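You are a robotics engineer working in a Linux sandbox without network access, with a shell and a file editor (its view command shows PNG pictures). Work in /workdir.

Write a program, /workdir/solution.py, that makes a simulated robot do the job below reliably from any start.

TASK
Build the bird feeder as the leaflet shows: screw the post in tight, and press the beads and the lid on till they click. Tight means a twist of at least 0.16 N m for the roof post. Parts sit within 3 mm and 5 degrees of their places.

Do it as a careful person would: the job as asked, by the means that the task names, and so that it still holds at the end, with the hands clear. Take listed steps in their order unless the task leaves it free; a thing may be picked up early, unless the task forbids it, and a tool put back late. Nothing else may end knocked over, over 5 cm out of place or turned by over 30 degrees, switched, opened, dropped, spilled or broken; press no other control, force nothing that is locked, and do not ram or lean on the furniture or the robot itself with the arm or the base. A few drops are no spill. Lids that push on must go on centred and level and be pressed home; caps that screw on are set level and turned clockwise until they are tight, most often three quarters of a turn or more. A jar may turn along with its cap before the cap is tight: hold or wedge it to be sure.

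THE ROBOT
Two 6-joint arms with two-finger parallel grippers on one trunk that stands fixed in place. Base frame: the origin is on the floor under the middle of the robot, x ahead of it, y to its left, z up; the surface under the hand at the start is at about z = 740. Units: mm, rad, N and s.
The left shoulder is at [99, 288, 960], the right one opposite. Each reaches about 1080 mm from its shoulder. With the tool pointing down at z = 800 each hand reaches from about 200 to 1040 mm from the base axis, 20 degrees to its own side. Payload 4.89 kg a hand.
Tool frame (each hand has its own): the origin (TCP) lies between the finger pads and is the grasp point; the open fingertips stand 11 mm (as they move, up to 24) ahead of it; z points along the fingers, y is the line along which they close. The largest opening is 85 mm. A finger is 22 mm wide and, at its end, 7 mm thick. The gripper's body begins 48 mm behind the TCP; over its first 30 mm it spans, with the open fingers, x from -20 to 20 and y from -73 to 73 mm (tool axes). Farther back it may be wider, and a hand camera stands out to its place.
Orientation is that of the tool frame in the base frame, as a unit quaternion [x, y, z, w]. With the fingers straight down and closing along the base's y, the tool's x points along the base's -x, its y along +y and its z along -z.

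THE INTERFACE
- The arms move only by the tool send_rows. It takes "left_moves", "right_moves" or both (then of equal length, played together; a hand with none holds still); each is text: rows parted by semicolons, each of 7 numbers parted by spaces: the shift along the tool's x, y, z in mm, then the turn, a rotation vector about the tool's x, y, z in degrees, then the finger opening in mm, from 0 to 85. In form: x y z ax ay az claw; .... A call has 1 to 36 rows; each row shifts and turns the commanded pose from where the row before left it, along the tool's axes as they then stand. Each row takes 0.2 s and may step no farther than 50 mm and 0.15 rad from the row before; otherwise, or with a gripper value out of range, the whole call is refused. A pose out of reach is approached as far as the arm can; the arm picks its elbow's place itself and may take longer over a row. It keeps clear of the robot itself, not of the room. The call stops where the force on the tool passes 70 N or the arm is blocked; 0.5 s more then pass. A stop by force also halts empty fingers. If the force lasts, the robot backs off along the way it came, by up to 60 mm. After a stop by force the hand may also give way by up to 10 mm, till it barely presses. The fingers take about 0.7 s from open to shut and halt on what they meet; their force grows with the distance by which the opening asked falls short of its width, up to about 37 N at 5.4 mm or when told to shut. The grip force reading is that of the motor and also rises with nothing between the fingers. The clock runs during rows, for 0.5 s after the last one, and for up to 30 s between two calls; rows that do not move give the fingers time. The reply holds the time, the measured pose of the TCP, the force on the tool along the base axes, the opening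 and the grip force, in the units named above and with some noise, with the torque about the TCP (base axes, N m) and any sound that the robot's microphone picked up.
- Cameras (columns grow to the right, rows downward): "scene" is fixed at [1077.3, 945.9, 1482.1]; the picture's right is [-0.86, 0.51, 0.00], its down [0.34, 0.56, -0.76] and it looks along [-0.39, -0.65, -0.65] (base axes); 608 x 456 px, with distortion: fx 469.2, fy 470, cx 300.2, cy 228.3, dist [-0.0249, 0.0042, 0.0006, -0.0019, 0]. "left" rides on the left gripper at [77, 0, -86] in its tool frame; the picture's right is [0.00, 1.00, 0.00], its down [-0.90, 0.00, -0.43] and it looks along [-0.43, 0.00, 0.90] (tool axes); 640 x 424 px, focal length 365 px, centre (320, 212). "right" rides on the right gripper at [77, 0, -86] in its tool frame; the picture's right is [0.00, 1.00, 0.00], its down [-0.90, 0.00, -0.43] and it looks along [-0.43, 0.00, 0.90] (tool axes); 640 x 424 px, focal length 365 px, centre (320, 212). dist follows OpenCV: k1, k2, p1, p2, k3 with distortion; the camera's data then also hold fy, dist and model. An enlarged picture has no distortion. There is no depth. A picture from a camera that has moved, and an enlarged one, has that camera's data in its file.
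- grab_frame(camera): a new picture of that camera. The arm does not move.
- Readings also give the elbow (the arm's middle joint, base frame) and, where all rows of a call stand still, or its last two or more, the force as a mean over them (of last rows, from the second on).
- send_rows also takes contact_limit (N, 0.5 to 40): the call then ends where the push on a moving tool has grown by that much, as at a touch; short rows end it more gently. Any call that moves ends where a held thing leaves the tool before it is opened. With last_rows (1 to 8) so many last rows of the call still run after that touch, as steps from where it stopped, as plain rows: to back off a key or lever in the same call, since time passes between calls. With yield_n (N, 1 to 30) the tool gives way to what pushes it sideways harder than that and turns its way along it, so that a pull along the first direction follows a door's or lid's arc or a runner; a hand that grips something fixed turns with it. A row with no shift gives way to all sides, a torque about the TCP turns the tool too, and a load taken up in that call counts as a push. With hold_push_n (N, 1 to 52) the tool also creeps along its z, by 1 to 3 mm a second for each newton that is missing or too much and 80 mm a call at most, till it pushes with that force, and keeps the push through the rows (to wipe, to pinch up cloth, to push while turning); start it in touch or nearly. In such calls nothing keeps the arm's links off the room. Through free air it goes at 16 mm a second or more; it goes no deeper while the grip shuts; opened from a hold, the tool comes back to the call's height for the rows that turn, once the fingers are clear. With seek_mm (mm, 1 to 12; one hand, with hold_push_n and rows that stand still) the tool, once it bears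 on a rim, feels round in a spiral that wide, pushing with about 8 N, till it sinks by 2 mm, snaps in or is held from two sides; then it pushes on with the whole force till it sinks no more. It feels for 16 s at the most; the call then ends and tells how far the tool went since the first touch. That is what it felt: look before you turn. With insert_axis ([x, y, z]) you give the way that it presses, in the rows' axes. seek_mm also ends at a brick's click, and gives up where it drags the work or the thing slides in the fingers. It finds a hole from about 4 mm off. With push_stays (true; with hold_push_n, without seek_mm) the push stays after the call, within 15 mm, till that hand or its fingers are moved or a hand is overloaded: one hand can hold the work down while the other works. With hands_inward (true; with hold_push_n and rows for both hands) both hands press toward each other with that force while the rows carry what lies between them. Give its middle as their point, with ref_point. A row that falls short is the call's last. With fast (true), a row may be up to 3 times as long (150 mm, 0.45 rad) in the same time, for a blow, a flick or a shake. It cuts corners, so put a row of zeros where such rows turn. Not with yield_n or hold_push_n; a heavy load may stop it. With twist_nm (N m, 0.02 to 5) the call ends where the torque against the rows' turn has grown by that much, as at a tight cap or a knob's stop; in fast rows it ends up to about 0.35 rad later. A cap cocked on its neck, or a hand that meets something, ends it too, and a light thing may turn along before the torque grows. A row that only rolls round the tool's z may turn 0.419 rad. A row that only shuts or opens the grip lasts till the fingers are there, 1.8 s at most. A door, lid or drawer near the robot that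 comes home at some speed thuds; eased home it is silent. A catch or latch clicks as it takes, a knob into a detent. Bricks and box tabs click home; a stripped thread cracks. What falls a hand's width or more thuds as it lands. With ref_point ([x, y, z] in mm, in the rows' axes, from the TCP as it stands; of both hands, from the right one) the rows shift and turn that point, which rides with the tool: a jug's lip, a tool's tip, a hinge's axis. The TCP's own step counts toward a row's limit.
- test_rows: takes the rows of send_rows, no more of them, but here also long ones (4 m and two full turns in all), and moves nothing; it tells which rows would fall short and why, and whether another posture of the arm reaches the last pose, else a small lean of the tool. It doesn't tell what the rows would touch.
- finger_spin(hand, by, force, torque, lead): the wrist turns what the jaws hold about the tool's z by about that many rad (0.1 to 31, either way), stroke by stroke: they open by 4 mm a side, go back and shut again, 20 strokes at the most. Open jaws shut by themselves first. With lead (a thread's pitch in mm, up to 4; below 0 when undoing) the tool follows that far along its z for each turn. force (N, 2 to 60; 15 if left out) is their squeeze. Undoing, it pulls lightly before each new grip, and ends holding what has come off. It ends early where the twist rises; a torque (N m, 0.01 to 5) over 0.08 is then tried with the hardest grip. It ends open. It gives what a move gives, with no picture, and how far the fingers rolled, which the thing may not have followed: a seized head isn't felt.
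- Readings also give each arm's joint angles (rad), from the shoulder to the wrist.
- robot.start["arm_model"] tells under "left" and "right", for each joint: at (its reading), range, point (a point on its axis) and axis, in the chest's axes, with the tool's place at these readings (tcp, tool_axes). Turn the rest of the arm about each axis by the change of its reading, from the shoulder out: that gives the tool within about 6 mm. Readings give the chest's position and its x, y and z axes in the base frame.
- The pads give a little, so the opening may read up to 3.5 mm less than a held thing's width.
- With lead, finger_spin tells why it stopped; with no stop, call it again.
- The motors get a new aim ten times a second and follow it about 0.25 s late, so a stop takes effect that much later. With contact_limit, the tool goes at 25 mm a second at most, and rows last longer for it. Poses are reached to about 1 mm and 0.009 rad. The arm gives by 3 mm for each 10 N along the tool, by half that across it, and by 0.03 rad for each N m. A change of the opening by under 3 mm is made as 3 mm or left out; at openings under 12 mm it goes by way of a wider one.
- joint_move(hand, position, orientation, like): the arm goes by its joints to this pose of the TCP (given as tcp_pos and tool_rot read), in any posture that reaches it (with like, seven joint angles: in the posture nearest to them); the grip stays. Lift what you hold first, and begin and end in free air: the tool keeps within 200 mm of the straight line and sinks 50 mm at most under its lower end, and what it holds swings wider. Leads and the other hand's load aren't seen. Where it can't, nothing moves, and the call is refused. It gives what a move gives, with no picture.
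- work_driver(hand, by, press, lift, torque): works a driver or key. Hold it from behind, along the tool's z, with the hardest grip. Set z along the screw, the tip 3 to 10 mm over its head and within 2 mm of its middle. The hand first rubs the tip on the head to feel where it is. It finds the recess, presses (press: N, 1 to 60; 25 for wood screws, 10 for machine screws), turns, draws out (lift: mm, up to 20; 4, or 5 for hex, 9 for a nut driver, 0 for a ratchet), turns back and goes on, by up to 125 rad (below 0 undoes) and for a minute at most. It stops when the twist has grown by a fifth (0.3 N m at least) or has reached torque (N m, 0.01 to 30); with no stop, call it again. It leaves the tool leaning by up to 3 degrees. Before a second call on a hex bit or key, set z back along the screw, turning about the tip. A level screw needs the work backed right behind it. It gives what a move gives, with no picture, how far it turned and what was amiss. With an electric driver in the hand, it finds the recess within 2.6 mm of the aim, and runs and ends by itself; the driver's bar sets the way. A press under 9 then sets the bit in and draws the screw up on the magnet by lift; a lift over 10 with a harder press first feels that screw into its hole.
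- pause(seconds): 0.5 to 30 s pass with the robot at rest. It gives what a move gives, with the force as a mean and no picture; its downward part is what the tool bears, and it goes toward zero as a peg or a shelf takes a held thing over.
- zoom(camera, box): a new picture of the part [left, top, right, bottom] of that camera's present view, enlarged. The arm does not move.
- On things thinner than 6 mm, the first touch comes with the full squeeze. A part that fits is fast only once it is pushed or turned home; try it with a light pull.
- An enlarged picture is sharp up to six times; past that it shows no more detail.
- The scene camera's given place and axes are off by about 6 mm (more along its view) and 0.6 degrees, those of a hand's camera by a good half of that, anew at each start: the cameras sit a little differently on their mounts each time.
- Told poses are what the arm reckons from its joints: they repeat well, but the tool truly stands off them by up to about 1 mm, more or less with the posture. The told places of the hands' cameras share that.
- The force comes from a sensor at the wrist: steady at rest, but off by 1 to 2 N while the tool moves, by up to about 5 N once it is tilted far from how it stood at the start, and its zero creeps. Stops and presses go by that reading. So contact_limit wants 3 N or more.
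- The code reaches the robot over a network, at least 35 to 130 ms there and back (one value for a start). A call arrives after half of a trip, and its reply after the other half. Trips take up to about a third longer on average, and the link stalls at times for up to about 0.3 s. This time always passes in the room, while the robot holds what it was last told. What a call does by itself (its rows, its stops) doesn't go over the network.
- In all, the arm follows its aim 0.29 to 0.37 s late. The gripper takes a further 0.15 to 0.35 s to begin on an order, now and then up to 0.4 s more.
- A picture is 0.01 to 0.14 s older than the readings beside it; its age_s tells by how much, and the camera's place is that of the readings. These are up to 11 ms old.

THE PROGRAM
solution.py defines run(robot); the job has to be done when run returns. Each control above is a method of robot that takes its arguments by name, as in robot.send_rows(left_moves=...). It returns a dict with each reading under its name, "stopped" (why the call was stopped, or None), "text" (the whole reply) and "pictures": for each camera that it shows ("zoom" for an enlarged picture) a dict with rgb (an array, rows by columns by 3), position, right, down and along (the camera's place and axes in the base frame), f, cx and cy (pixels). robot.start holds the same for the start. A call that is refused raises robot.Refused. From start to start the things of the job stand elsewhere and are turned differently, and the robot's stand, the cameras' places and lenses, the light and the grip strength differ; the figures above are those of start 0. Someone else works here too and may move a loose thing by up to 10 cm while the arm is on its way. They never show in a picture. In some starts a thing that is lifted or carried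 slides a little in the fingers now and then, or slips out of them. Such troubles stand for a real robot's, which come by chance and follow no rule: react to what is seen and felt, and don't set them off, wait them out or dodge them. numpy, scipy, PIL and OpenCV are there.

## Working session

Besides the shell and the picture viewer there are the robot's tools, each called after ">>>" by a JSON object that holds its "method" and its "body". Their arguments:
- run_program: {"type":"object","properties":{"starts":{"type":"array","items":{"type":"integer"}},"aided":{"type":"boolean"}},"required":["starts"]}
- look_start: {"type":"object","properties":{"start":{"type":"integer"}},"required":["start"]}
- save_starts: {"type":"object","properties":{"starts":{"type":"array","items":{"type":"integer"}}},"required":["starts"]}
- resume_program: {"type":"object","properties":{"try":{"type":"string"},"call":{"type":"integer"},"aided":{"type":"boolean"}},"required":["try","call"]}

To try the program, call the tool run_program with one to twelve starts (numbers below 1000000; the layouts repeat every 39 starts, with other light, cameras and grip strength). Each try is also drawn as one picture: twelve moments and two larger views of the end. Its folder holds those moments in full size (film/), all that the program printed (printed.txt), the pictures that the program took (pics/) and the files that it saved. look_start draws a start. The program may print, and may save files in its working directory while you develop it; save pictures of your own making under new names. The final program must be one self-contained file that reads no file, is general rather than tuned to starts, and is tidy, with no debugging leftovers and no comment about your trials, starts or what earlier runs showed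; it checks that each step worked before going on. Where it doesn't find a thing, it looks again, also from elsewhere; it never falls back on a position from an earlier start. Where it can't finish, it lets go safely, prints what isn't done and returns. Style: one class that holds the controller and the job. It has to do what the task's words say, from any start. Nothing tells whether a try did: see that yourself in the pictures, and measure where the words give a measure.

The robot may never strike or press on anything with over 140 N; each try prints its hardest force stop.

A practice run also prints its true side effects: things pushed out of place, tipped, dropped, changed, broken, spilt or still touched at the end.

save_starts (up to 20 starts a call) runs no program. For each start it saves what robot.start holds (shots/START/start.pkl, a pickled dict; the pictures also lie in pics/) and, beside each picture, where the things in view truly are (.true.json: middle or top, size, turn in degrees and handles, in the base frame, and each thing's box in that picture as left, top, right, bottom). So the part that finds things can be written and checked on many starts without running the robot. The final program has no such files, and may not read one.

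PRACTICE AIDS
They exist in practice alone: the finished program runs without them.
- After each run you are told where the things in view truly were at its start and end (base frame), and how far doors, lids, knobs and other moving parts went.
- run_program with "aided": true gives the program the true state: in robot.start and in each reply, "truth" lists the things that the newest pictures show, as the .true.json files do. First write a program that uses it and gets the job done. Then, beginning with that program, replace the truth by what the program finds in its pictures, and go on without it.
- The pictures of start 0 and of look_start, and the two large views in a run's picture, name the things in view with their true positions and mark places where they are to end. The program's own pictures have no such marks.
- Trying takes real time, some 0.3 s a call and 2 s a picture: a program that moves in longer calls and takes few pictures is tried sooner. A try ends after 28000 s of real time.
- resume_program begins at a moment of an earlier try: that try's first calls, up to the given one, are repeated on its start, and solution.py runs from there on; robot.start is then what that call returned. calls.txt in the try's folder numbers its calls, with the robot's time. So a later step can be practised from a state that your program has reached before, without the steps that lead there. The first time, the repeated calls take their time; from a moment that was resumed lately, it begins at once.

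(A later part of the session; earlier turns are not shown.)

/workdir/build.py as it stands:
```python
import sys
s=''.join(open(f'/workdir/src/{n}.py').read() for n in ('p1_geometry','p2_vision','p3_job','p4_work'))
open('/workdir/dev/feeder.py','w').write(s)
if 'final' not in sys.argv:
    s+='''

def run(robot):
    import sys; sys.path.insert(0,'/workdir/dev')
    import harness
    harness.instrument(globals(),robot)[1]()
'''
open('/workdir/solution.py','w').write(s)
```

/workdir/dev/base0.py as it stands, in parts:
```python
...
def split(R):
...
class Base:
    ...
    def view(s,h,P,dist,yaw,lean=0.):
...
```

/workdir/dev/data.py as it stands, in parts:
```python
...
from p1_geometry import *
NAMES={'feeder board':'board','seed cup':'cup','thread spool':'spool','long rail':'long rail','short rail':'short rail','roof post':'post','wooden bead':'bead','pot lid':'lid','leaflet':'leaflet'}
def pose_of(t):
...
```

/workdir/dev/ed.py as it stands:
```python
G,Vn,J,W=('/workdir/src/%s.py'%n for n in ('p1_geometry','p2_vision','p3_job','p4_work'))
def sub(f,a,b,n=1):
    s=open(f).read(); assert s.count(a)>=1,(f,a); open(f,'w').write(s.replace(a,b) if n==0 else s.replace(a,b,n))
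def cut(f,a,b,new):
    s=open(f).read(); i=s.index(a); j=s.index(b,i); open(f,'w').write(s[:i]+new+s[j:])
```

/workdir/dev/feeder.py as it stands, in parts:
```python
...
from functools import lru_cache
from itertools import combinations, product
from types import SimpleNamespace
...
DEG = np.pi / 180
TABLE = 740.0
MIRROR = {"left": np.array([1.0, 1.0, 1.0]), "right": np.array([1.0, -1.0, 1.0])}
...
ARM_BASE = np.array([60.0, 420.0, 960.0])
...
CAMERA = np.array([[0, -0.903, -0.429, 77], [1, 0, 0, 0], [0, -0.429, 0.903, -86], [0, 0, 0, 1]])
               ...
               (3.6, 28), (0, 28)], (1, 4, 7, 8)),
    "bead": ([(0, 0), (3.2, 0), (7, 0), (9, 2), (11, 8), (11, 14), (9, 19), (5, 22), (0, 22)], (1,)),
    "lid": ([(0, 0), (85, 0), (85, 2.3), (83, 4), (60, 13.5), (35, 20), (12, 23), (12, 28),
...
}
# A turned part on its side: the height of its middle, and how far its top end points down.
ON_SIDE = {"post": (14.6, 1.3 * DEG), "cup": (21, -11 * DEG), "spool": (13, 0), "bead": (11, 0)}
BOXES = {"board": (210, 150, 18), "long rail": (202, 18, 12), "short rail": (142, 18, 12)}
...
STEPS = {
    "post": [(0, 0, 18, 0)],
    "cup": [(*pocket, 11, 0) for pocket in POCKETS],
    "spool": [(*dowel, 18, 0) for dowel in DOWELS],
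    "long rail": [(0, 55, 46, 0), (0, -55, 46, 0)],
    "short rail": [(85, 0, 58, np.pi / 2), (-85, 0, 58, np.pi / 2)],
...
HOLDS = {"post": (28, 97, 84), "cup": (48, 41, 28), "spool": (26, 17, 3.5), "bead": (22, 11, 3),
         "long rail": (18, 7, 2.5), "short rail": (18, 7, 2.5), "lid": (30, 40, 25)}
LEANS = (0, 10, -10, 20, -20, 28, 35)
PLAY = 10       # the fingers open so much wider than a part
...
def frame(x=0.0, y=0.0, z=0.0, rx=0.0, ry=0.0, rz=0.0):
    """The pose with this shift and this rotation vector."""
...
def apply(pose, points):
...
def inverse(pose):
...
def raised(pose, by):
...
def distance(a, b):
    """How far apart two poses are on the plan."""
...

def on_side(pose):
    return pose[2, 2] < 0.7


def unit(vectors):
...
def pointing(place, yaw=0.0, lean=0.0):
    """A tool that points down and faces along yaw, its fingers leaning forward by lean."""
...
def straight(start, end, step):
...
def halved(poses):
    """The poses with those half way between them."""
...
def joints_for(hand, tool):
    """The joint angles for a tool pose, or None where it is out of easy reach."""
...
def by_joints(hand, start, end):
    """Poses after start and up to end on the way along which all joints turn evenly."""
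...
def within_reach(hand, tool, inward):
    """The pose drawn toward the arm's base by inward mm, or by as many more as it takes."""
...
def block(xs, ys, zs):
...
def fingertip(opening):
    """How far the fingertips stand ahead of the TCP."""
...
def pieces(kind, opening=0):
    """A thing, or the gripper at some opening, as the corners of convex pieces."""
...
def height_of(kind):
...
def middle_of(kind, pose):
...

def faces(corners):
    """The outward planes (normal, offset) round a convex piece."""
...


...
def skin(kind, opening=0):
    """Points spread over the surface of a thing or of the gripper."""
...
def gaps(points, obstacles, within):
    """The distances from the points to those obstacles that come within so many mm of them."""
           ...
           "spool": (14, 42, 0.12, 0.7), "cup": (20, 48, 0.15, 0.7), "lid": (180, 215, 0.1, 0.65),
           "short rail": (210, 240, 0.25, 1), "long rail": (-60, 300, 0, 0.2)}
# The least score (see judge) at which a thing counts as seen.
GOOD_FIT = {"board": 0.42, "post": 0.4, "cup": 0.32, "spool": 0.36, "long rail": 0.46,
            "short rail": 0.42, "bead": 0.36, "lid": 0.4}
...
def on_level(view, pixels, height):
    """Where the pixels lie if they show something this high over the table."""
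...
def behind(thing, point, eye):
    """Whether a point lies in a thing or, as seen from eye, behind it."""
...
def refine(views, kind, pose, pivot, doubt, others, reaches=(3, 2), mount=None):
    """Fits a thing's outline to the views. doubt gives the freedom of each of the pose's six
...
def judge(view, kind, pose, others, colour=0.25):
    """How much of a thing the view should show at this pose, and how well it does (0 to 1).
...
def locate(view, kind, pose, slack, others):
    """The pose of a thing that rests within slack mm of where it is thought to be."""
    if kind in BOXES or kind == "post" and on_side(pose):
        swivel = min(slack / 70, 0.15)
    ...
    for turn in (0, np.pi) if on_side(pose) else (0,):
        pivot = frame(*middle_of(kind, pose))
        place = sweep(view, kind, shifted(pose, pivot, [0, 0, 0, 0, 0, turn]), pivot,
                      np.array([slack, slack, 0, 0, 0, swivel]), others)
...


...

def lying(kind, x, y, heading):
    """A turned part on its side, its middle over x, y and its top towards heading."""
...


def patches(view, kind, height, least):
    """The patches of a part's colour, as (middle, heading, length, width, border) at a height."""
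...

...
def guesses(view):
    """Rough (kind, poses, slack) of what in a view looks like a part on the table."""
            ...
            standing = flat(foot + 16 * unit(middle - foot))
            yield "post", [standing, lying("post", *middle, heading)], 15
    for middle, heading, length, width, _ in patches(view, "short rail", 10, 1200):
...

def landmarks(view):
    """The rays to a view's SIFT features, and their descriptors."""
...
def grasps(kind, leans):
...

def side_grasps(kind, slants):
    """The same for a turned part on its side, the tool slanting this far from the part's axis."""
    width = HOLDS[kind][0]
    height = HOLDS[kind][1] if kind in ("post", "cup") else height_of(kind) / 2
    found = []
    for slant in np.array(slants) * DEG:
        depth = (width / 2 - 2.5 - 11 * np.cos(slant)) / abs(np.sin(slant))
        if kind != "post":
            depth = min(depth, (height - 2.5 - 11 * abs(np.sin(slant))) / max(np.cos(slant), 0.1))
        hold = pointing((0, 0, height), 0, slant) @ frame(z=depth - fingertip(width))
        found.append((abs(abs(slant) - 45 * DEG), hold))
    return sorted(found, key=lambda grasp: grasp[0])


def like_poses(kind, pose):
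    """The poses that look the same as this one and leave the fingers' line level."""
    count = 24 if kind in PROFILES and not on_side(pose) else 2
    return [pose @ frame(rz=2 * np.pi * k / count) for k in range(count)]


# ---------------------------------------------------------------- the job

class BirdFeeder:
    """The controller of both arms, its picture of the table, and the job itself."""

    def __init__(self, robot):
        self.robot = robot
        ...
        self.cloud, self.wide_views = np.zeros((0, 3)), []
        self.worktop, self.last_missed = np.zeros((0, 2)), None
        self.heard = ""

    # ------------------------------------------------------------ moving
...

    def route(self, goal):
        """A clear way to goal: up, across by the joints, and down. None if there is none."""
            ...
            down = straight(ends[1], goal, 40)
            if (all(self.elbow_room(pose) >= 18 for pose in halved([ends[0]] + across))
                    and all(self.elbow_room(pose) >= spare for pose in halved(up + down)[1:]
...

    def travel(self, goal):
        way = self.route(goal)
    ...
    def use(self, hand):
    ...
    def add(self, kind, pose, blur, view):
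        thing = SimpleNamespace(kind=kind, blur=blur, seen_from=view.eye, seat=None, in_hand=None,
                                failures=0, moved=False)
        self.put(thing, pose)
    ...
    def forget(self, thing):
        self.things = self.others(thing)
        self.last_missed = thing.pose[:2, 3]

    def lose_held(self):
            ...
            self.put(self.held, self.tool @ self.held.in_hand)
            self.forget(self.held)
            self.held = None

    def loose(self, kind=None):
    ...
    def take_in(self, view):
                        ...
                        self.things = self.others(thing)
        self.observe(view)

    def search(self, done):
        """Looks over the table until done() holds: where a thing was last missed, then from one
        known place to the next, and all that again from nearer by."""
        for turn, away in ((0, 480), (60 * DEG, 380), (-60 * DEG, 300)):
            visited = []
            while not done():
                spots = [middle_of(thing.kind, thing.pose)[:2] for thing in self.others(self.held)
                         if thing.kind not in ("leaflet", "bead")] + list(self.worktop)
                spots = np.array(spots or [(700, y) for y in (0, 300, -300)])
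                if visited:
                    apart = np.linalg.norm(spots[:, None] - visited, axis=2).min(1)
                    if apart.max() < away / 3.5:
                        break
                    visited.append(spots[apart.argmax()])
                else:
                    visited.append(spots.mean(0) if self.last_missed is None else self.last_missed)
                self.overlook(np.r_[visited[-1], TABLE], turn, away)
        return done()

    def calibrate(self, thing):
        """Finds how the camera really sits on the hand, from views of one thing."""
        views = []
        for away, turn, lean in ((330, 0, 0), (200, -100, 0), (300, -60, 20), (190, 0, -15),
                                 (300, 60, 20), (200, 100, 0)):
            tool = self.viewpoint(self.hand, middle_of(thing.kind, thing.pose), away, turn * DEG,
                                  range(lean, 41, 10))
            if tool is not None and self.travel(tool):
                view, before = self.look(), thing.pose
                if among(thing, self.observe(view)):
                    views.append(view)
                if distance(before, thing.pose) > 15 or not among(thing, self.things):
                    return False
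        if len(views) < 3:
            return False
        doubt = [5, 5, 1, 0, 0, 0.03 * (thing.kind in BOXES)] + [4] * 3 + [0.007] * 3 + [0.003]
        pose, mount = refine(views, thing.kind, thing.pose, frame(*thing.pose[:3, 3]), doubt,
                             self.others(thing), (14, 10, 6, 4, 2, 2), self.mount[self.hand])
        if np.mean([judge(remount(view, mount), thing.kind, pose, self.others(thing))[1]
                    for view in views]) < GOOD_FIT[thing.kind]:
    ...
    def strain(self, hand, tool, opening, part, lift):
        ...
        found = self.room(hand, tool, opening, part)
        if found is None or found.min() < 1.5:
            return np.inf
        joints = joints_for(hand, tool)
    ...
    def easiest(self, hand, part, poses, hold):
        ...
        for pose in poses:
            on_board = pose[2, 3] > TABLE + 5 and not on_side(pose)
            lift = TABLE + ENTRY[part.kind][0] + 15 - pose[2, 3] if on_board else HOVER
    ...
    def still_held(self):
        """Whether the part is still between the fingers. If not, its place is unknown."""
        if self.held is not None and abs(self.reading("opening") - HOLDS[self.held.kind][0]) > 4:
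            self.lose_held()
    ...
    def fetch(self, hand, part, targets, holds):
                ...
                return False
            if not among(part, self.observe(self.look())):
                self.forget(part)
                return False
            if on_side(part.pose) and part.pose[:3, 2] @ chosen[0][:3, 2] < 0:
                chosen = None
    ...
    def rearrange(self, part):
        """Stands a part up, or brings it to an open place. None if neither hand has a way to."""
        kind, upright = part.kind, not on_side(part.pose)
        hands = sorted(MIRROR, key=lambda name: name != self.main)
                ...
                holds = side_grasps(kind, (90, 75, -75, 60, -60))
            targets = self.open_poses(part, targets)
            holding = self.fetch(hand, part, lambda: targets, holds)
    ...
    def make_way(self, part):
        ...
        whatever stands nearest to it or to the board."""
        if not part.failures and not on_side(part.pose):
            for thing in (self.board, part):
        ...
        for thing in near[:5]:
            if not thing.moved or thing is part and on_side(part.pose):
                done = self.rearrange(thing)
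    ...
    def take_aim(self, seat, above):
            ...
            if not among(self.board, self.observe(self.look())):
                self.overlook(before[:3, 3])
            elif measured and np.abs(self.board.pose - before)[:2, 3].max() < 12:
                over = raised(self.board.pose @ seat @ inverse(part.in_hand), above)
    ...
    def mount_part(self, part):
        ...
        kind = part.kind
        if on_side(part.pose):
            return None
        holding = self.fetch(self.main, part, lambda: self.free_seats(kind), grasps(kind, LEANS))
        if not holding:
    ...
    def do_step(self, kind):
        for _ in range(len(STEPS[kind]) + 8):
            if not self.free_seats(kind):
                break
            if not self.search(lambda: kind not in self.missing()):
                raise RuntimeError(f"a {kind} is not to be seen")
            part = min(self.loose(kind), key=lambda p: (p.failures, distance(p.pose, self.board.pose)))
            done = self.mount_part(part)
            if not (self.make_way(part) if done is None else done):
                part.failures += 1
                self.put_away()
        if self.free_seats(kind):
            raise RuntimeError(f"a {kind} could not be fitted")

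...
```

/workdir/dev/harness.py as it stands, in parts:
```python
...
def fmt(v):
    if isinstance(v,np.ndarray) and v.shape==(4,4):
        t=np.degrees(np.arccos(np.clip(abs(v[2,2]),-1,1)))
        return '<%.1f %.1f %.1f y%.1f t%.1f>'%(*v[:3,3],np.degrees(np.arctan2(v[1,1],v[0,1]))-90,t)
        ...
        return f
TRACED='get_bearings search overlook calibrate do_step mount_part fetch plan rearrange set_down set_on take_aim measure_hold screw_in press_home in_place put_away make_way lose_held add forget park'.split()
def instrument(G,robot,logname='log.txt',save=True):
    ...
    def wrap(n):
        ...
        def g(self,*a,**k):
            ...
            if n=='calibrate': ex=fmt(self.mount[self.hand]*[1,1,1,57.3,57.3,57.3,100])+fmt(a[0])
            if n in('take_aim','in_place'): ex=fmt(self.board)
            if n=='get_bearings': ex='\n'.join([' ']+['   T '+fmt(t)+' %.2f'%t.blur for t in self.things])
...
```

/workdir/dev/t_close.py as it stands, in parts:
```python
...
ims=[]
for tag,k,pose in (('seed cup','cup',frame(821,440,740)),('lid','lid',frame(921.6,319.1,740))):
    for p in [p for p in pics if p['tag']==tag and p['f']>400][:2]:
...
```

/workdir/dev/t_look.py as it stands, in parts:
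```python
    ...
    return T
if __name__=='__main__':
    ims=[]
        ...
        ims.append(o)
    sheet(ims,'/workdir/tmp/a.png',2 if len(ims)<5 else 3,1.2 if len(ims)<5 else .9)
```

```bash
cd /workdir && for d in runs/022_*; do echo $d; python3 - $d <<'E'
import sys,re,ast,numpy as np
L=open(sys.argv[1]+'/log.txt').read().split('\n')
for i,l in enumerate(L):
    if l.strip().startswith('DROPPED'):
        aim=np.array([float(x) for x in re.search(r'aim \[(.*?)\]',l).group(1).split()])
        t=[x for x in L[i:i+12] if x.strip().startswith('TRUTH')]
        T=ast.literal_eval(t[0].strip()[6:]) if t else []
        T=sorted(T,key=lambda t:np.hypot(*(t['centre'][:2]-aim)))
        print(' ',l.strip()[8:].split(' aim')[0],[(round(np.hypot(*(t['centre'][:2]-aim))),t['centre'][2],t['tilt']) for t in T[:2]])
    if 'left the tool' in l and 'o0.0' in l: print('  real slip')
print(L[-2])
E
done
```

```text
runs/022_start12
  spool h 55 v 100 [(20, 754.0, 0), (115, 754.0, 0)]
  spool h 92 v 200 [(50, 754.0, 0), (65, 754.0, 0)]
  spool h 92 v 100 [(41, 754.0, 0), (77, 754.0, 0)]
  bead h 20 v 200 [(52, 751.0, 0), (76, 751.0, 0)]
  bead h 92 v 200 [(79, 751.0, 0), (163, 751.0, 0)]
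  bead h 20 v 200 [(25, 751.0, 180), (67, 751.0, 0)]
  bead h 20 v 100 [(53, 751.0, 0), (78, 751.0, 0)]
  cup h 30 v 200 [(80, 763.0, 0), (169, 763.0, 0)]
  cup h 30 v 200 [(83, 763.0, 0), (106, 761.0, 78)]
END cpu 49
runs/022_start15
  spool h 92 v 100 [(93, 754.0, 180), (249, 754.0, 0)]
  spool h 55 v 200 [(49, 754.0, 0), (84, 754.0, 180)]
  spool h 55 v 200 [(66, 754.0, 0), (76, 752.0, 90)]
  spool h 20 v 200 [(28, 754.0, 0), (76, 752.0, 90)]
  bead h 20 v 200 [(76, 751.0, 96), (97, 751.0, 0)]
  bead h 92 v 100 [(36, 751.0, 0), (72, 751.0, 96)]
  bead h 55 v 100 [(46, 751.0, 0), (195, 751.0, 96)]
  bead h 92 v 200 [(36, 751.0, 0), (106, 751.0, 0)]
  cup h 92 v 100 [(44, 763.0, 0), (485, 763.0, 0)]
  cup h 92 v 100 [(70, 761.0, 78), (304, 763.0, 0)]
END cpu 42
runs/022_start2
  spool h 92 v 200 [(42, 754.0, 0), (267, 754.0, 0)]
  spool h 20 v 100 [(15, 754.0, 0), (162, 754.0, 0)]
  spool h 92 v 100 [(78, 754.0, 0), (85, 754.0, 180)]
  spool h 20 v 200 [(43, 754.0, 0), (78, 754.0, 0)]
  bead h 92 v 200 [(47, 751.0, 96), (218, 751.0, 0)]
  bead h 92 v 200 [(131, 751.0, 90), (145, 751.0, 0)]
  real slip
  bead h 55 v 100 [(7, 751.0, 0), (131, 751.0, 90)]
  cup h 92 v 100 [(5, 761.0, 78), (391, 763.0, 0)]
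  cup h 92 v 200 [(117, 761.0, 78), (198, 763.0, 180)]
END cpu 47
runs/022_start7
  spool h 20 v 100 [(39, 754.0, 0), (105, 754.0, 0)]
  spool h 20 v 200 [(73, 772.0, 0), (335, 754.0, 0)]
  spool h 20 v 200 [(3, 754.0, 0), (247, 772.0, 0)]
  bead h 92 v 100 [(36, 751.0, 0), (466, 751.0, 0)]
  bead h 55 v 100 [(78, 751.0, 180), (177, 751.0, 0)]
  bead h 55 v 100 [(38, 751.0, 0), (89, 751.0, 180)]
  bead h 92 v 200 [(54, 751.0, 0), (79, 751.0, 180)]
  cup h 92 v 100 [(43, 761.0, 78), (364, 761.0, 78)]
END cpu 40
```

```bash
cd /workdir/dev && cat > drops.py <<'E'
from t_look import *
import glob
def true_pose(t):
    kind={'thread spool':'spool','wooden bead':'bead','seed cup':'cup'}[t['name']]
    return kind,np.array(t['centre']),t['tilt'],t['yaw']
def cases():
    for d in sorted(glob.glob('/workdir/runs/022_*')):
        r=d.split('/')[-1]
        for n,kind,tr in pickle.load(open(d+'/truths.pkl','rb')):
            yield r,n,kind,get(r,n),[t for t in tr if t['name'] in('thread spool','wooden bead','seed cup')]
if __name__=='__main__':
    ims=[]; seen=set()
    for r,n,kind,l,T in cases():
        v=V(l)
        for t in T:
            k,c,tilt,yaw=true_pose(t)
            if (tilt>20 and not(k=='spool' and tilt>170)) and pixel_size(v,c)<0.8 and (r,k,tuple(c//20)) not in seen:
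                u=project(v,c); h=int(45/pixel_size(v,c)*(1 if k=='cup' else .55))
                if min(u[0]-h,u[1]-h,640-u[0]-h,424-u[1]-h)<0: continue
                seen.add((r,k,tuple(c//20)))
                o=cv2.resize(np.clip(v.rgb,0,255).astype(np.uint8)[int(u[1])-h:int(u[1])+h,int(u[0])-h:int(u[0])+h],(250,250),interpolation=cv2.INTER_CUBIC)
                cv2.putText(o,f'{r[4:]} {n} t{tilt} y{yaw:.0f}',(2,14),0,.45,(255,255,255)); ims.append(o)
    while len(ims)%6: ims.append(ims[0]*0)
    cv2.imwrite('/workdir/tmp/a.png',np.vstack([np.hstack(ims[i:i+6]) for i in range(0,len(ims),6)])[...,::-1])
E
python3 drops.py
```

```text
(no output)
```

View /workdir/tmp/a.png

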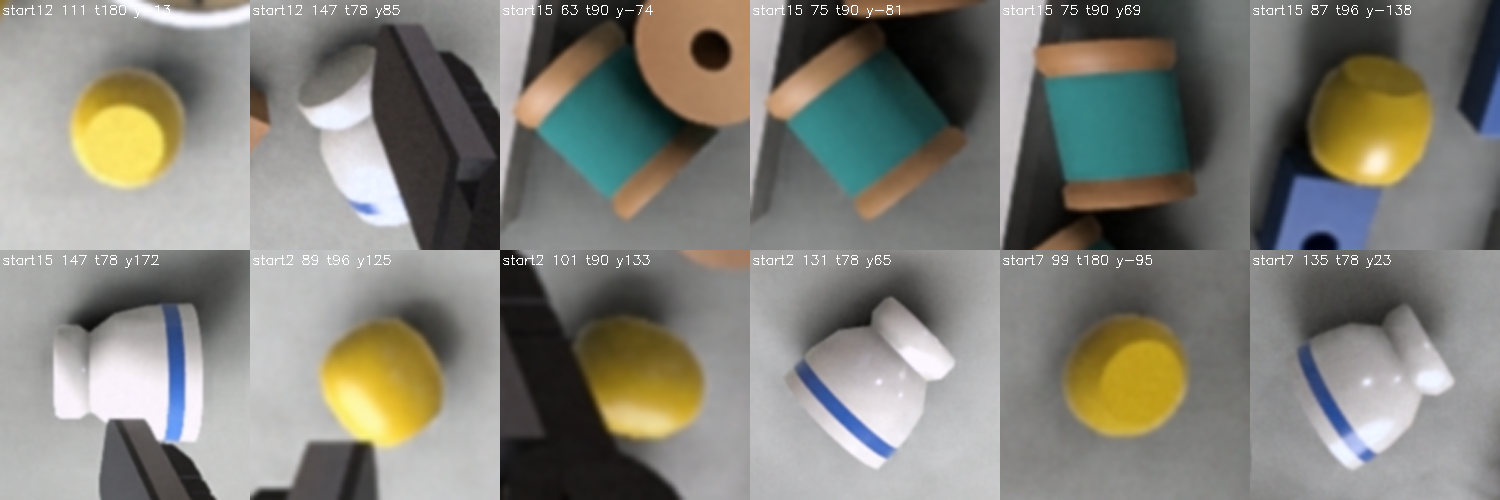

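```bash
cd /workdir/dev && cp -r ../src ../tmp/src_021 && python3 - <<'E'
from ed import *
# geometry
sub(G,'''"bead": ([(0, 0), (3.2, 0), (7, 0), (9, 2),''','''"bead": ([(0, 0), (7.3, 0), (9, 2),''')
cut(G,"# A turned part on its side: the height","BOXES =",'''# The tilts in degrees, other than upright, at which a turned part comes to rest.
RESTS = {"post": (91.3,), "cup": (78, 180), "spool": (90,), "bead": (93, 180)}
''')
sub(G,'''def on_side(pose):
    return pose[2, 2] < 0.7
''','''def upright(pose):
    return pose[2, 2] > 0.7


def on_side(pose):
    return abs(pose[2, 2]) < 0.7
''')
sub(G,'''def faces(corners):''','''def resting(kind, spot, tilt=0.0, heading=0.0, level=0.0):
    """A part with its middle over spot and its top tilted towards heading, lying on a level."""
    pose = frame(*spot[:2], rz=heading) @ frame(ry=tilt * DEG) @ frame(z=-height_of(kind) / 2)
    return raised(pose, TABLE + level - apply(pose, np.vstack(pieces(kind)))[:, 2].min())


def faces(corners):''')
# vision
sub(Vn,'''"short rail": (210, 240, 0.25, 1), "long rail": (-60, 300, 0, 0.2)}''','''"short rail": (210, 240, 0.25, 1), "long rail": (-60, 300, 0, 0.2),
           "thread": (160, 195, 0.35, 1), "band": (208, 240, 0.35, 1)}''')
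cut(Vn,"def lying(","def patches(","")
sub(Vn,'''            yield "post", [standing, lying("post", *middle, heading)], 15''','''            yield "post", [standing, resting("post", middle, *RESTS["post"], heading)], 15''')
cut(Vn,"    if kind in BOXES or kind == \"post\" and on_side(pose):","        pivot = frame(*middle_of(kind, pose))\n        place = sweep",'''    swivel = min(slack / 70, 0.15) if kind in BOXES or on_side(pose) else 0
    found = []
    for turn in (0, np.pi) if kind == "post" and on_side(pose) else (0,):
''')
sub(Vn,'''def landmarks(view):''','''def clues(view, kind):
    """Points that may belong to a part of this kind, however it lies."""
    found = [middle_of(kind, poses[0]) for other, poses, _ in guesses(view) if other == kind]
    if kind != "long rail":
        colour = {"spool": "thread", "cup": "band"}.get(kind, kind)
        found += [np.r_[middle, TABLE + 20] for middle, *_ in patches(view, colour, 20, 40)]
    return found


def identify(views, kind, point, levels, others):
    """How a part lies near point, on one of the levels: (its score, its pose), best first."""
    turns = np.arange(0, 360, 20) * DEG
    ways = [(0, turn) for turn in turns[:9 if kind in BOXES else 1]]
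    ways += [(tilt, turn) for tilt in RESTS.get(kind, ()) for turn in turns[:18 if tilt < 180 else 1]]
    size = np.ptp(skin(kind), axis=0).max()
    found = []
    for level, (tilt, heading) in product(levels, ways):
        pose = resting(kind, point, tilt, heading, level)
        spot = on_level(views[0], project(views[0], point), middle_of(kind, pose)[2] - TABLE)
        pose = locate(views[0], kind, resting(kind, spot, tilt, heading, level),
                      min(size / 2, 35), others)
        loose = 0.1 * on_side(pose)
        pose = refine(views, kind, pose, frame(*middle_of(kind, pose), rz=heading),
                      [3, 3, loose * 15, 0, loose, 2 * loose + 0.1 * (kind in BOXES)], others,
                      (8, 4, 2))[0]
        shares, scores = np.array([judge(view, kind, pose, others, 0) for view in views]).T
        found.append((shares @ scores / max(shares.sum(), 0.8), pose))
    return sorted(found, key=lambda option: -option[0])


def landmarks(view):''')
cut(Vn,"def side_grasps(","def like_poses(",'''def side_grasps(kind, slants):
    """The same for a turned part that is to lie on its side before or after. The tool slants
    this far from the part's axis, either way round."""
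    width, length = HOLDS[kind][0], height_of(kind)
    height = {"post": HOLDS["post"][1], "cup": 30}.get(kind, length / 2)
    found = []
    for slant, side in product(np.array(slants) * DEG, (1, -1)):
        sine, cosine, spare = np.sin(slant), abs(np.cos(slant)), 1 + 1.5 * abs(np.cos(2 * slant))
        standing = height if slant < np.pi / 2 else length - height
        depth = min((min(width / 2, 22) - spare - 11 * cosine) / sine,
                    (standing - spare - 11 * sine) / max(cosine, 0.01) if cosine > 0.55 else 20)
        if depth > 2:
            hold = pointing((0, 0, height), 0, side * slant) @ frame(z=depth - fingertip(width))
            found.append((abs(slant - slants[0] * DEG) + 0.5 * (side < 0), hold))
    return sorted(found, key=lambda grasp: grasp[0])


def end_grasps(kind):
    """The same for a short turned part on its side, taken from end to end."""
    length = height_of(kind)
    ahead = frame(z=min(HOLDS[kind][0] / 2, 17) - 3 - fingertip(length))
    return [(3, frame(z=length / 2) @ frame(ry=np.pi / 2) @ frame(rz=turn) @ ahead)
            for turn in (np.pi / 2, -np.pi / 2) if length < 50]


''')
# job
sub(J,'''        self.worktop, self.last_missed = np.zeros((0, 2)), None
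''','''        self.worktop, self.last_missed = np.zeros((0, 2)), None
        self.overview, self.dropped = None, False
''')
sub(J,"failures=0, moved=False)","failures=0, moved=False, doubted=self.dropped)")
sub(J,'''        self.last_missed = thing.pose[:2, 3]
''','''        self.last_missed, self.overview = thing.pose[:2, 3], None
''')
sub(J,'''            self.forget(self.held)
            self.held = None
''','''            self.forget(self.held)
            self.held, self.dropped = None, True
''')
sub(J,'''        self.observe(view)

    def search(''','''        self.observe(view)
        self.overview = view

    def examine(self, kind, point, known=None):
        """Looks closely, from two sides, how a part lies near point, and notes it."""
        others, views = self.others(known), []
        self.use(self.main)
        self.opening[self.hand] = 85
        for turn, away in product((0, 90, -90, 45, -45, 135, -135), (190, 260)):
            tool = self.viewpoint(self.hand, point, away, turn * DEG, (15, 25, 0))
            eye = None if tool is None else (tool @ CAMERA)[:3, 3]
            if (len(views) < 2 and tool is not None
                    and all(unit(view.eye - point) @ unit(eye - point) < 0.88 for view in views)
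                    and not any(behind(other, point + [0, 0, 8], eye) for other in self.others(known, self.board))
                    and self.travel(tool)):
                views.append(self.look(point, 70 + 2.2 * np.ptp(skin(kind), axis=0).max()))
        if not views:
            return False
        levels = {0} | {round(apply(thing.pose, pieces(thing.kind)[0])[:, 2].max() - TABLE)
                        for thing in others if thing.kind not in ("post", "lid", "leaflet", "bead")
                        and gaps(np.array([[*point[:2], TABLE]]), thing.columns, 30).min() < 20}
        score, pose = identify(views, kind, point, levels, others)[0]
        if score < GOOD_FIT[kind]:
            return False
        known = known or self.add(kind, pose, 0.0, views[0])
        known.blur, known.doubted = 0.5, False
        self.put(known, pose)
        return True

    def find_fallen(self, kind):
        """Examines what the last wide view shows of this kind's colours that nothing explains."""
        view, self.overview = self.overview, None
        if view is None:
            return False
        points = [point for point in clues(view, kind) if not any(
            behind(thing, on_level(view, project(view, point), 0), view.eye)
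            for thing in self.others(self.board))]
        middle = self.board.pose[:2, 3] if self.last_missed is None else self.last_missed
        points.sort(key=lambda point: np.linalg.norm(point[:2] - middle))
        return any(self.examine(kind, point) for point in points[:2]
                   if np.linalg.norm(point[:2] - middle) < 450)

    def search(''')
cut(J,"    def route(self, goal):","    def travel(",'''    def detours(self, goal):
        """The ways on the plan, each as its turning points, that keep a load least over the
        board, where it would be hard to pick up if it fell. The straight one comes last."""
        board, start = self.board.pose, self.tool[:3, 3]
        x, y, _ = np.clip(apply(inverse(board), goal[:3, 3]), -85, 85)
        turns = apply(board, np.vstack([block((-150, 150), (-120, y, 120), [0]),
                                        block([x], (-120, 120), [0])]))[:, :2]

        def risk(way):
            ends = [start[:2], *way, goal[:2, 3]]
            points = np.vstack([np.linspace(a, b, 30) for a, b in zip(ends, ends[1:])])
            over = np.abs((points - board[:2, 3]) @ board[:2, :2]) < [130, 100]
            steps = np.linalg.norm(np.diff(points, axis=0), axis=1)
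            return steps @ (1 + 5 * over.all(1)[1:]) + 40 * len(way)

        ways = sorted((way for count in (0, 1, 2) for way in permutations(turns, count)), key=risk)
        return ways[:min([len(way) for way in ways].index(0), 8)] + [()]

    def crossing(self, start, end, turns):
        """Level poses from start to end by way of the turning points; None if out of reach."""
        stops = [start]
        if turns:
            direct = [start] + by_joints(self.hand, start, end)
            lengths = np.cumsum(np.linalg.norm(
                np.diff([start[:2, 3], *turns, end[:2, 3]], axis=0), axis=1))
            for turn, length in zip(turns, lengths):
                stops.append(direct[int(length / lengths[-1] * (len(direct) - 1))].copy())
                stops[-1][:3, 3] = *turn, end[2, 3]
        if any(joints_for(self.hand, stop) is None for stop in stops):
            return None
        return [pose for a, b in zip(stops, stops[1:] + [end])
                for pose in by_joints(self.hand, a, b) + [b]]

    def route(self, goal):
        """A clear way to goal: up, across by the joints, and down. None if there is none."""
        hand, start = self.hand, self.tool
        spare = np.clip(min(self.elbow_room(start), self.elbow_room(goal)) - 2, -5, 10)
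        top = max(start[2, 3], goal[2, 3])
        for turns in [()] if self.held is None else self.detours(goal):
            lifts = product((0, 40), [0]) if turns else product((0, 40, 90, 150, 220, 300), (0, 120))
            for lift, inward in lifts:
                ends = [within_reach(hand, raised(pose, top + lift - pose[2, 3]), inward)
                        for pose in (start, goal)]
                across = None if ends[0] is None or ends[1] is None else self.crossing(*ends, turns)
                if across is None:
                    continue
                up, down = straight(start, ends[0], 40), straight(ends[1], goal, 40)
                if (all(self.elbow_room(pose) >= self.berth(pose, goal)
                        for pose in halved([ends[0]] + across))
                        and all(self.elbow_room(pose) >= spare for pose in halved(up + down)[1:]
                                if min(distance(pose, start), distance(pose, goal)) > 1)):
                    return up + up[-1:] + across + down + [goal]
        return None

''')
sub(J,"self.elbow_room(pose) >= self.berth(pose, goal)\n                        for pose in","self.elbow_room(pose) >= 18 for pose in")
sub(G,"from itertools import combinations, product","from itertools import combinations, permutations, product")
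# work
sub(W,"on_board = pose[2, 3] > TABLE + 5 and not on_side(pose)","on_board = pose[2, 3] > TABLE + 5 and upright(pose)")
sub(W,"        if found is None or found.min() < 1.5:\n","        lowest = apply(tool, skin(\"gripper\", int(opening - PLAY * (opening > 0))))[:, 2].min()\n        if found is None or found.min() < 1.5 or lowest < TABLE + 0.3:\n")
sub(W,"HOLDS[self.held.kind][0]) > 4:","HOLDS[self.held.kind][0]) > 5:")
cut(W,"        kind, upright = part.kind","            targets = self.open_poses(part, targets)",'''        kind, standing = part.kind, upright(part.pose)
        hands = sorted(MIRROR, key=lambda name: name != self.main)
        for stand, hand in product((True,) if standing else (True, False), hands):
            spots = self.free_spots(part, hand)
            if stand:
                headings = np.arange(0, 180, 30) * DEG if kind in BOXES else (0,)
                targets = [resting(kind, spot, 0, turn) for spot, turn in product(spots, headings)]
                holds = grasps(kind, LEANS) if standing else side_grasps(kind, (45, 40, 50, 35, 55, 25))
            else:
                base = (ARM_BASE * MIRROR[self.main])[:2]
                targets = [resting(kind, spot, RESTS[kind][0], np.arctan2(*(spot - base)[::-1]) + turn * DEG)
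                           for spot, turn in product(spots, (100, -100, 140, -140))]
                holds = (side_grasps(kind, (90, 75, 105, 60)) + end_grasps(kind) if on_side(part.pose)
                         else side_grasps(kind, (135, 130, 140, 125)))
''')
sub(W,"                self.observe(self.look())\n                return True\n","                self.observe(self.look())\n                part.doubted = self.dropped\n                return True\n")
sub(W,"if not part.failures and not on_side(part.pose):","if not part.failures and upright(part.pose):")
sub(W,"if not thing.moved or thing is part and on_side(part.pose):","if not thing.moved or thing is part and not upright(part.pose):")
sub(W,"        if on_side(part.pose):\n            return None\n        holding","        if not upright(part.pose):\n            return None\n        holding")
sub(W,"                self.overlook(before[:3, 3])\n","                self.overlook(before[:3, 3], away=350)\n")
sub(W,"for _ in range(len(STEPS[kind]) + 8):","for _ in range(len(STEPS[kind]) + 12):")
sub(W,"if not self.search(lambda: kind not in self.missing()):","if not self.search(lambda: kind not in self.missing() or self.find_fallen(kind)):")
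sub(W,'''            done = self.mount_part(part)
''','''            if part.doubted:
                self.examine(kind, middle_of(kind, part.pose), part)
            done = self.mount_part(part)
''')
sub(W,'''                part.failures += 1
                self.put_away()
''','''                self.put_away()
                part.failures, part.doubted = part.failures + 1, True
''')
H='/workdir/dev/harness.py'
sub(H,"TRACED='get_bearings","TRACED='examine find_fallen get_bearings")
sub(H,"t=np.degrees(np.arccos(np.clip(abs(v[2,2]),-1,1)))","t=np.degrees(np.arccos(np.clip(v[2,2],-1,1)))")
sub(H,"            if n in('take_aim','in_place')","            if n=='examine' and r: ex=fmt(a[2] if len(a)>2 else self.things[-1])\n            if n in('take_aim','in_place')")
E
cd .. && python3 build.py && python3 -c "
import sys; sys.path.insert(0,'dev')
from feeder import *
for k in ('bead','spool','cup','post'):
  for S in ((45,40,50,35,55,25),(90,75,105,60),(135,130,140,125)):
    print(k,[(round(np.degrees(np.arctan2(h[0,2],-h[2,2]))),round(fingertip(HOLDS[k][0])-(inverse(h)@[0,0,{'post':97,'cup':30}.get(k,height_of(k)/2),1])[2],1)) for c,h in side_grasps(k,S) if h[0,2]>0])
  print([ (resting(k,(0,0),RESTS[k][0])@h).round(2)[:3].tolist() for c,h in end_grasps(k)][:1], middle_of(k,resting(k,(0,0),RESTS[k][0])))
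"
```

```text
bead [(45, np.float64(3.1)), (40, np.float64(2.0)), (50, np.float64(2.0))]
bead [(90, np.float64(8.5)), (75, np.float64(6.1)), (105, np.float64(6.1)), (60, np.float64(4.3))]
bead [(135, np.float64(3.1)), (130, np.float64(2.0)), (140, np.float64(2.0))]
[[[-0.0, 1.0, -0.05, 0.84], [1.0, 0.0, 0.0, 0.0], [0.0, -0.05, -1.0, 767.11]]] [  0.           0.         751.14193275]
spool [(45, np.float64(6.0)), (40, np.float64(5.2)), (50, np.float64(6.1)), (35, np.float64(4.3)), (55, np.float64(6.1)), (25, np.float64(2.5))]
spool [(90, np.float64(10.5)), (75, np.float64(8.1)), (105, np.float64(8.1)), (60, np.float64(6.6))]
spool [(135, np.float64(6.0)), (130, np.float64(6.1)), (140, np.float64(5.2)), (125, np.float64(6.1))]
[[[-0.0, 1.0, 0.0, 0.0], [1.0, 0.0, 0.0, 0.0], [-0.0, 0.0, -1.0, 766.6]]] [  0.   0. 753.]
cup [(45, np.float64(18.7)), (40, np.float64(19.2)), (50, np.float64(17.8)), (35, np.float64(20.0)), (55, np.float64(17.3)), (25, np.float64(23.8))]
cup [(90, np.float64(19.5)), (75, np.float64(17.4)), (105, np.float64(17.4)), (60, np.float64(17.0))]
cup [(135, np.float64(10.2)), (130, np.float64(9.8)), (140, np.float64(10.0)), (125, np.float64(9.5))]
[[[-0.0, 0.98, 0.21, -1.54], [1.0, 0.0, 0.0, 0.0], [-0.0, 0.21, -0.98, 768.36]]] [  0.           0.         761.09861057]
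post [(45, np.float64(7.4)), (40, np.float64(6.7)), (50, np.float64(7.4)), (35, np.float64(6.1)), (55, np.float64(7.5)), (25, np.float64(4.9))]
post [(90, np.float64(11.5)), (75, np.float64(9.2)), (105, np.float64(9.2)), (60, np.float64(7.8))]
post [(135, np.float64(7.4)), (130, np.float64(7.4)), (140, np.float64(6.7)), (125, np.float64(7.5))]
[] [  0.           0.         754.91523354]/workdir/dev/feeder.py:221: RuntimeWarning: invalid value encountered in sqrt
  return np.sqrt(57.15**2 - (opening / 2 - 5.1) ** 2) - 32.85
```

```bash
cd /workdir; ls; ls dev src tmp | head -120; wc -l src/*.py; cat dev/hook.py
```

```text
build.py
dev
dump.py
mont.py
pics
runs
shots
solution.py
src
start0
tmp
dev:
__pycache__
base0.py
data.py
drops.py
ed.py
extract.py
feeder.py
fit0.py
harness.py
hook.py
kin.py
lg.sh
m_board.py
m_lathe.py
m_leaf.py
m_lid.py
m_prof.py
mkresume.py
pic.py
replay.py
show.py
summ.py
t_bead.py
t_bead2.py
t_board.py
t_close.py
t_col.py
t_det.py
t_geo.py
t_held.py
t_held2.py
t_look.py
t_ov.py
t_prof.py
t_x.py
x7.npy

src:
__pycache__
p1_geometry.py
p2_vision.py
p3_job.py
p4_work.py

tmp:
a.png
b.png
m1.png
m2.png
o1.txt
o2.txt
replay.txt
resume.pkl
s0.png
s14.png
s17.png
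s3.png
src_021
state_018_start0_bead1.pkl
state_018_start2_bead1.pkl
state_018_start8_bead1.pkl
  326 src/p1_geometry.py
  543 src/p2_vision.py
  435 src/p3_job.py
  411 src/p4_work.py
 1715 total

import pickle
def build(self):
    rng=np.random.default_rng(int(robot.start['left_tcp_pos'][0]*10))
    self.get_bearings(); out=[]
    for kind in ('spool','bead','cup'):
      for part in self.loose(kind):
        if not among(part,self.things): continue
        h=rng.choice([20,55,92,92]) if kind!='cup' else rng.choice([30,92])
        spots=self.free_spots(part,self.main)
        spots=[s for s in spots if np.linalg.norm(s-part.pose[:2,3])>110] or spots
        T=self.open_poses(part,[frame(*s,TABLE) for s in spots])
        if not self.fetch(self.main,part,lambda:T,grasps(kind,LEANS)): continue
        pose=self.easiest(self.hand,part,T,inverse(part.in_hand))[1]
        goal=raised(pose@inverse(part.in_hand),h)
        d=unit((goal[:3,3]-self.tool[:3,3])*[1,1,0])
        if not self.travel(frame(*-d*100)@goal): 
            self.put_away(); continue
        v=rng.choice([20,40])
        way=[frame(*d*v*k)@self.tool for k in range(1,int(160/v)+1)]
        rows=[]; w=HOLDS[kind][0]
        for k,(a,b) in enumerate(zip([self.tool]+way,way)):
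            st=inverse(a)@b; rows.append(' '.join('%.3f'%x for x in (*st[:3,3],0,0,0,w+20 if (k+1)*v>=100-2*v else 0)))
        self.now.update(robot.send_rows(**{self.hand+'_moves':';'.join(rows)}))
        self.opening[self.hand]=w+20; self.lose_held(); self.rise(50)
        log('DROPPED',kind,'h',h,'v',v*5,'aim',goal[:2,3].round(),'dir',d.round(2))
        for away in (400,220):
            tool=self.viewpoint(self.hand,np.r_[goal[:2,3],TABLE],away)
            if tool is None or not self.travel(tool): continue
            r=robot.grab_frame(camera=self.hand); view=self.view_of(r['pictures'][self.hand])
            tr=r['truth']; tr=tr[self.hand] if isinstance(tr,dict) else tr
            near=[t for t in tr if kind in str(t.get('name',t))]
            if away==400: log('TRUTH',near)
            out.append((len(robot.calls),kind,tr))
        self.observe(view)
    pickle.dump(out,open('truths.pkl','wb'))
D.build=build
```

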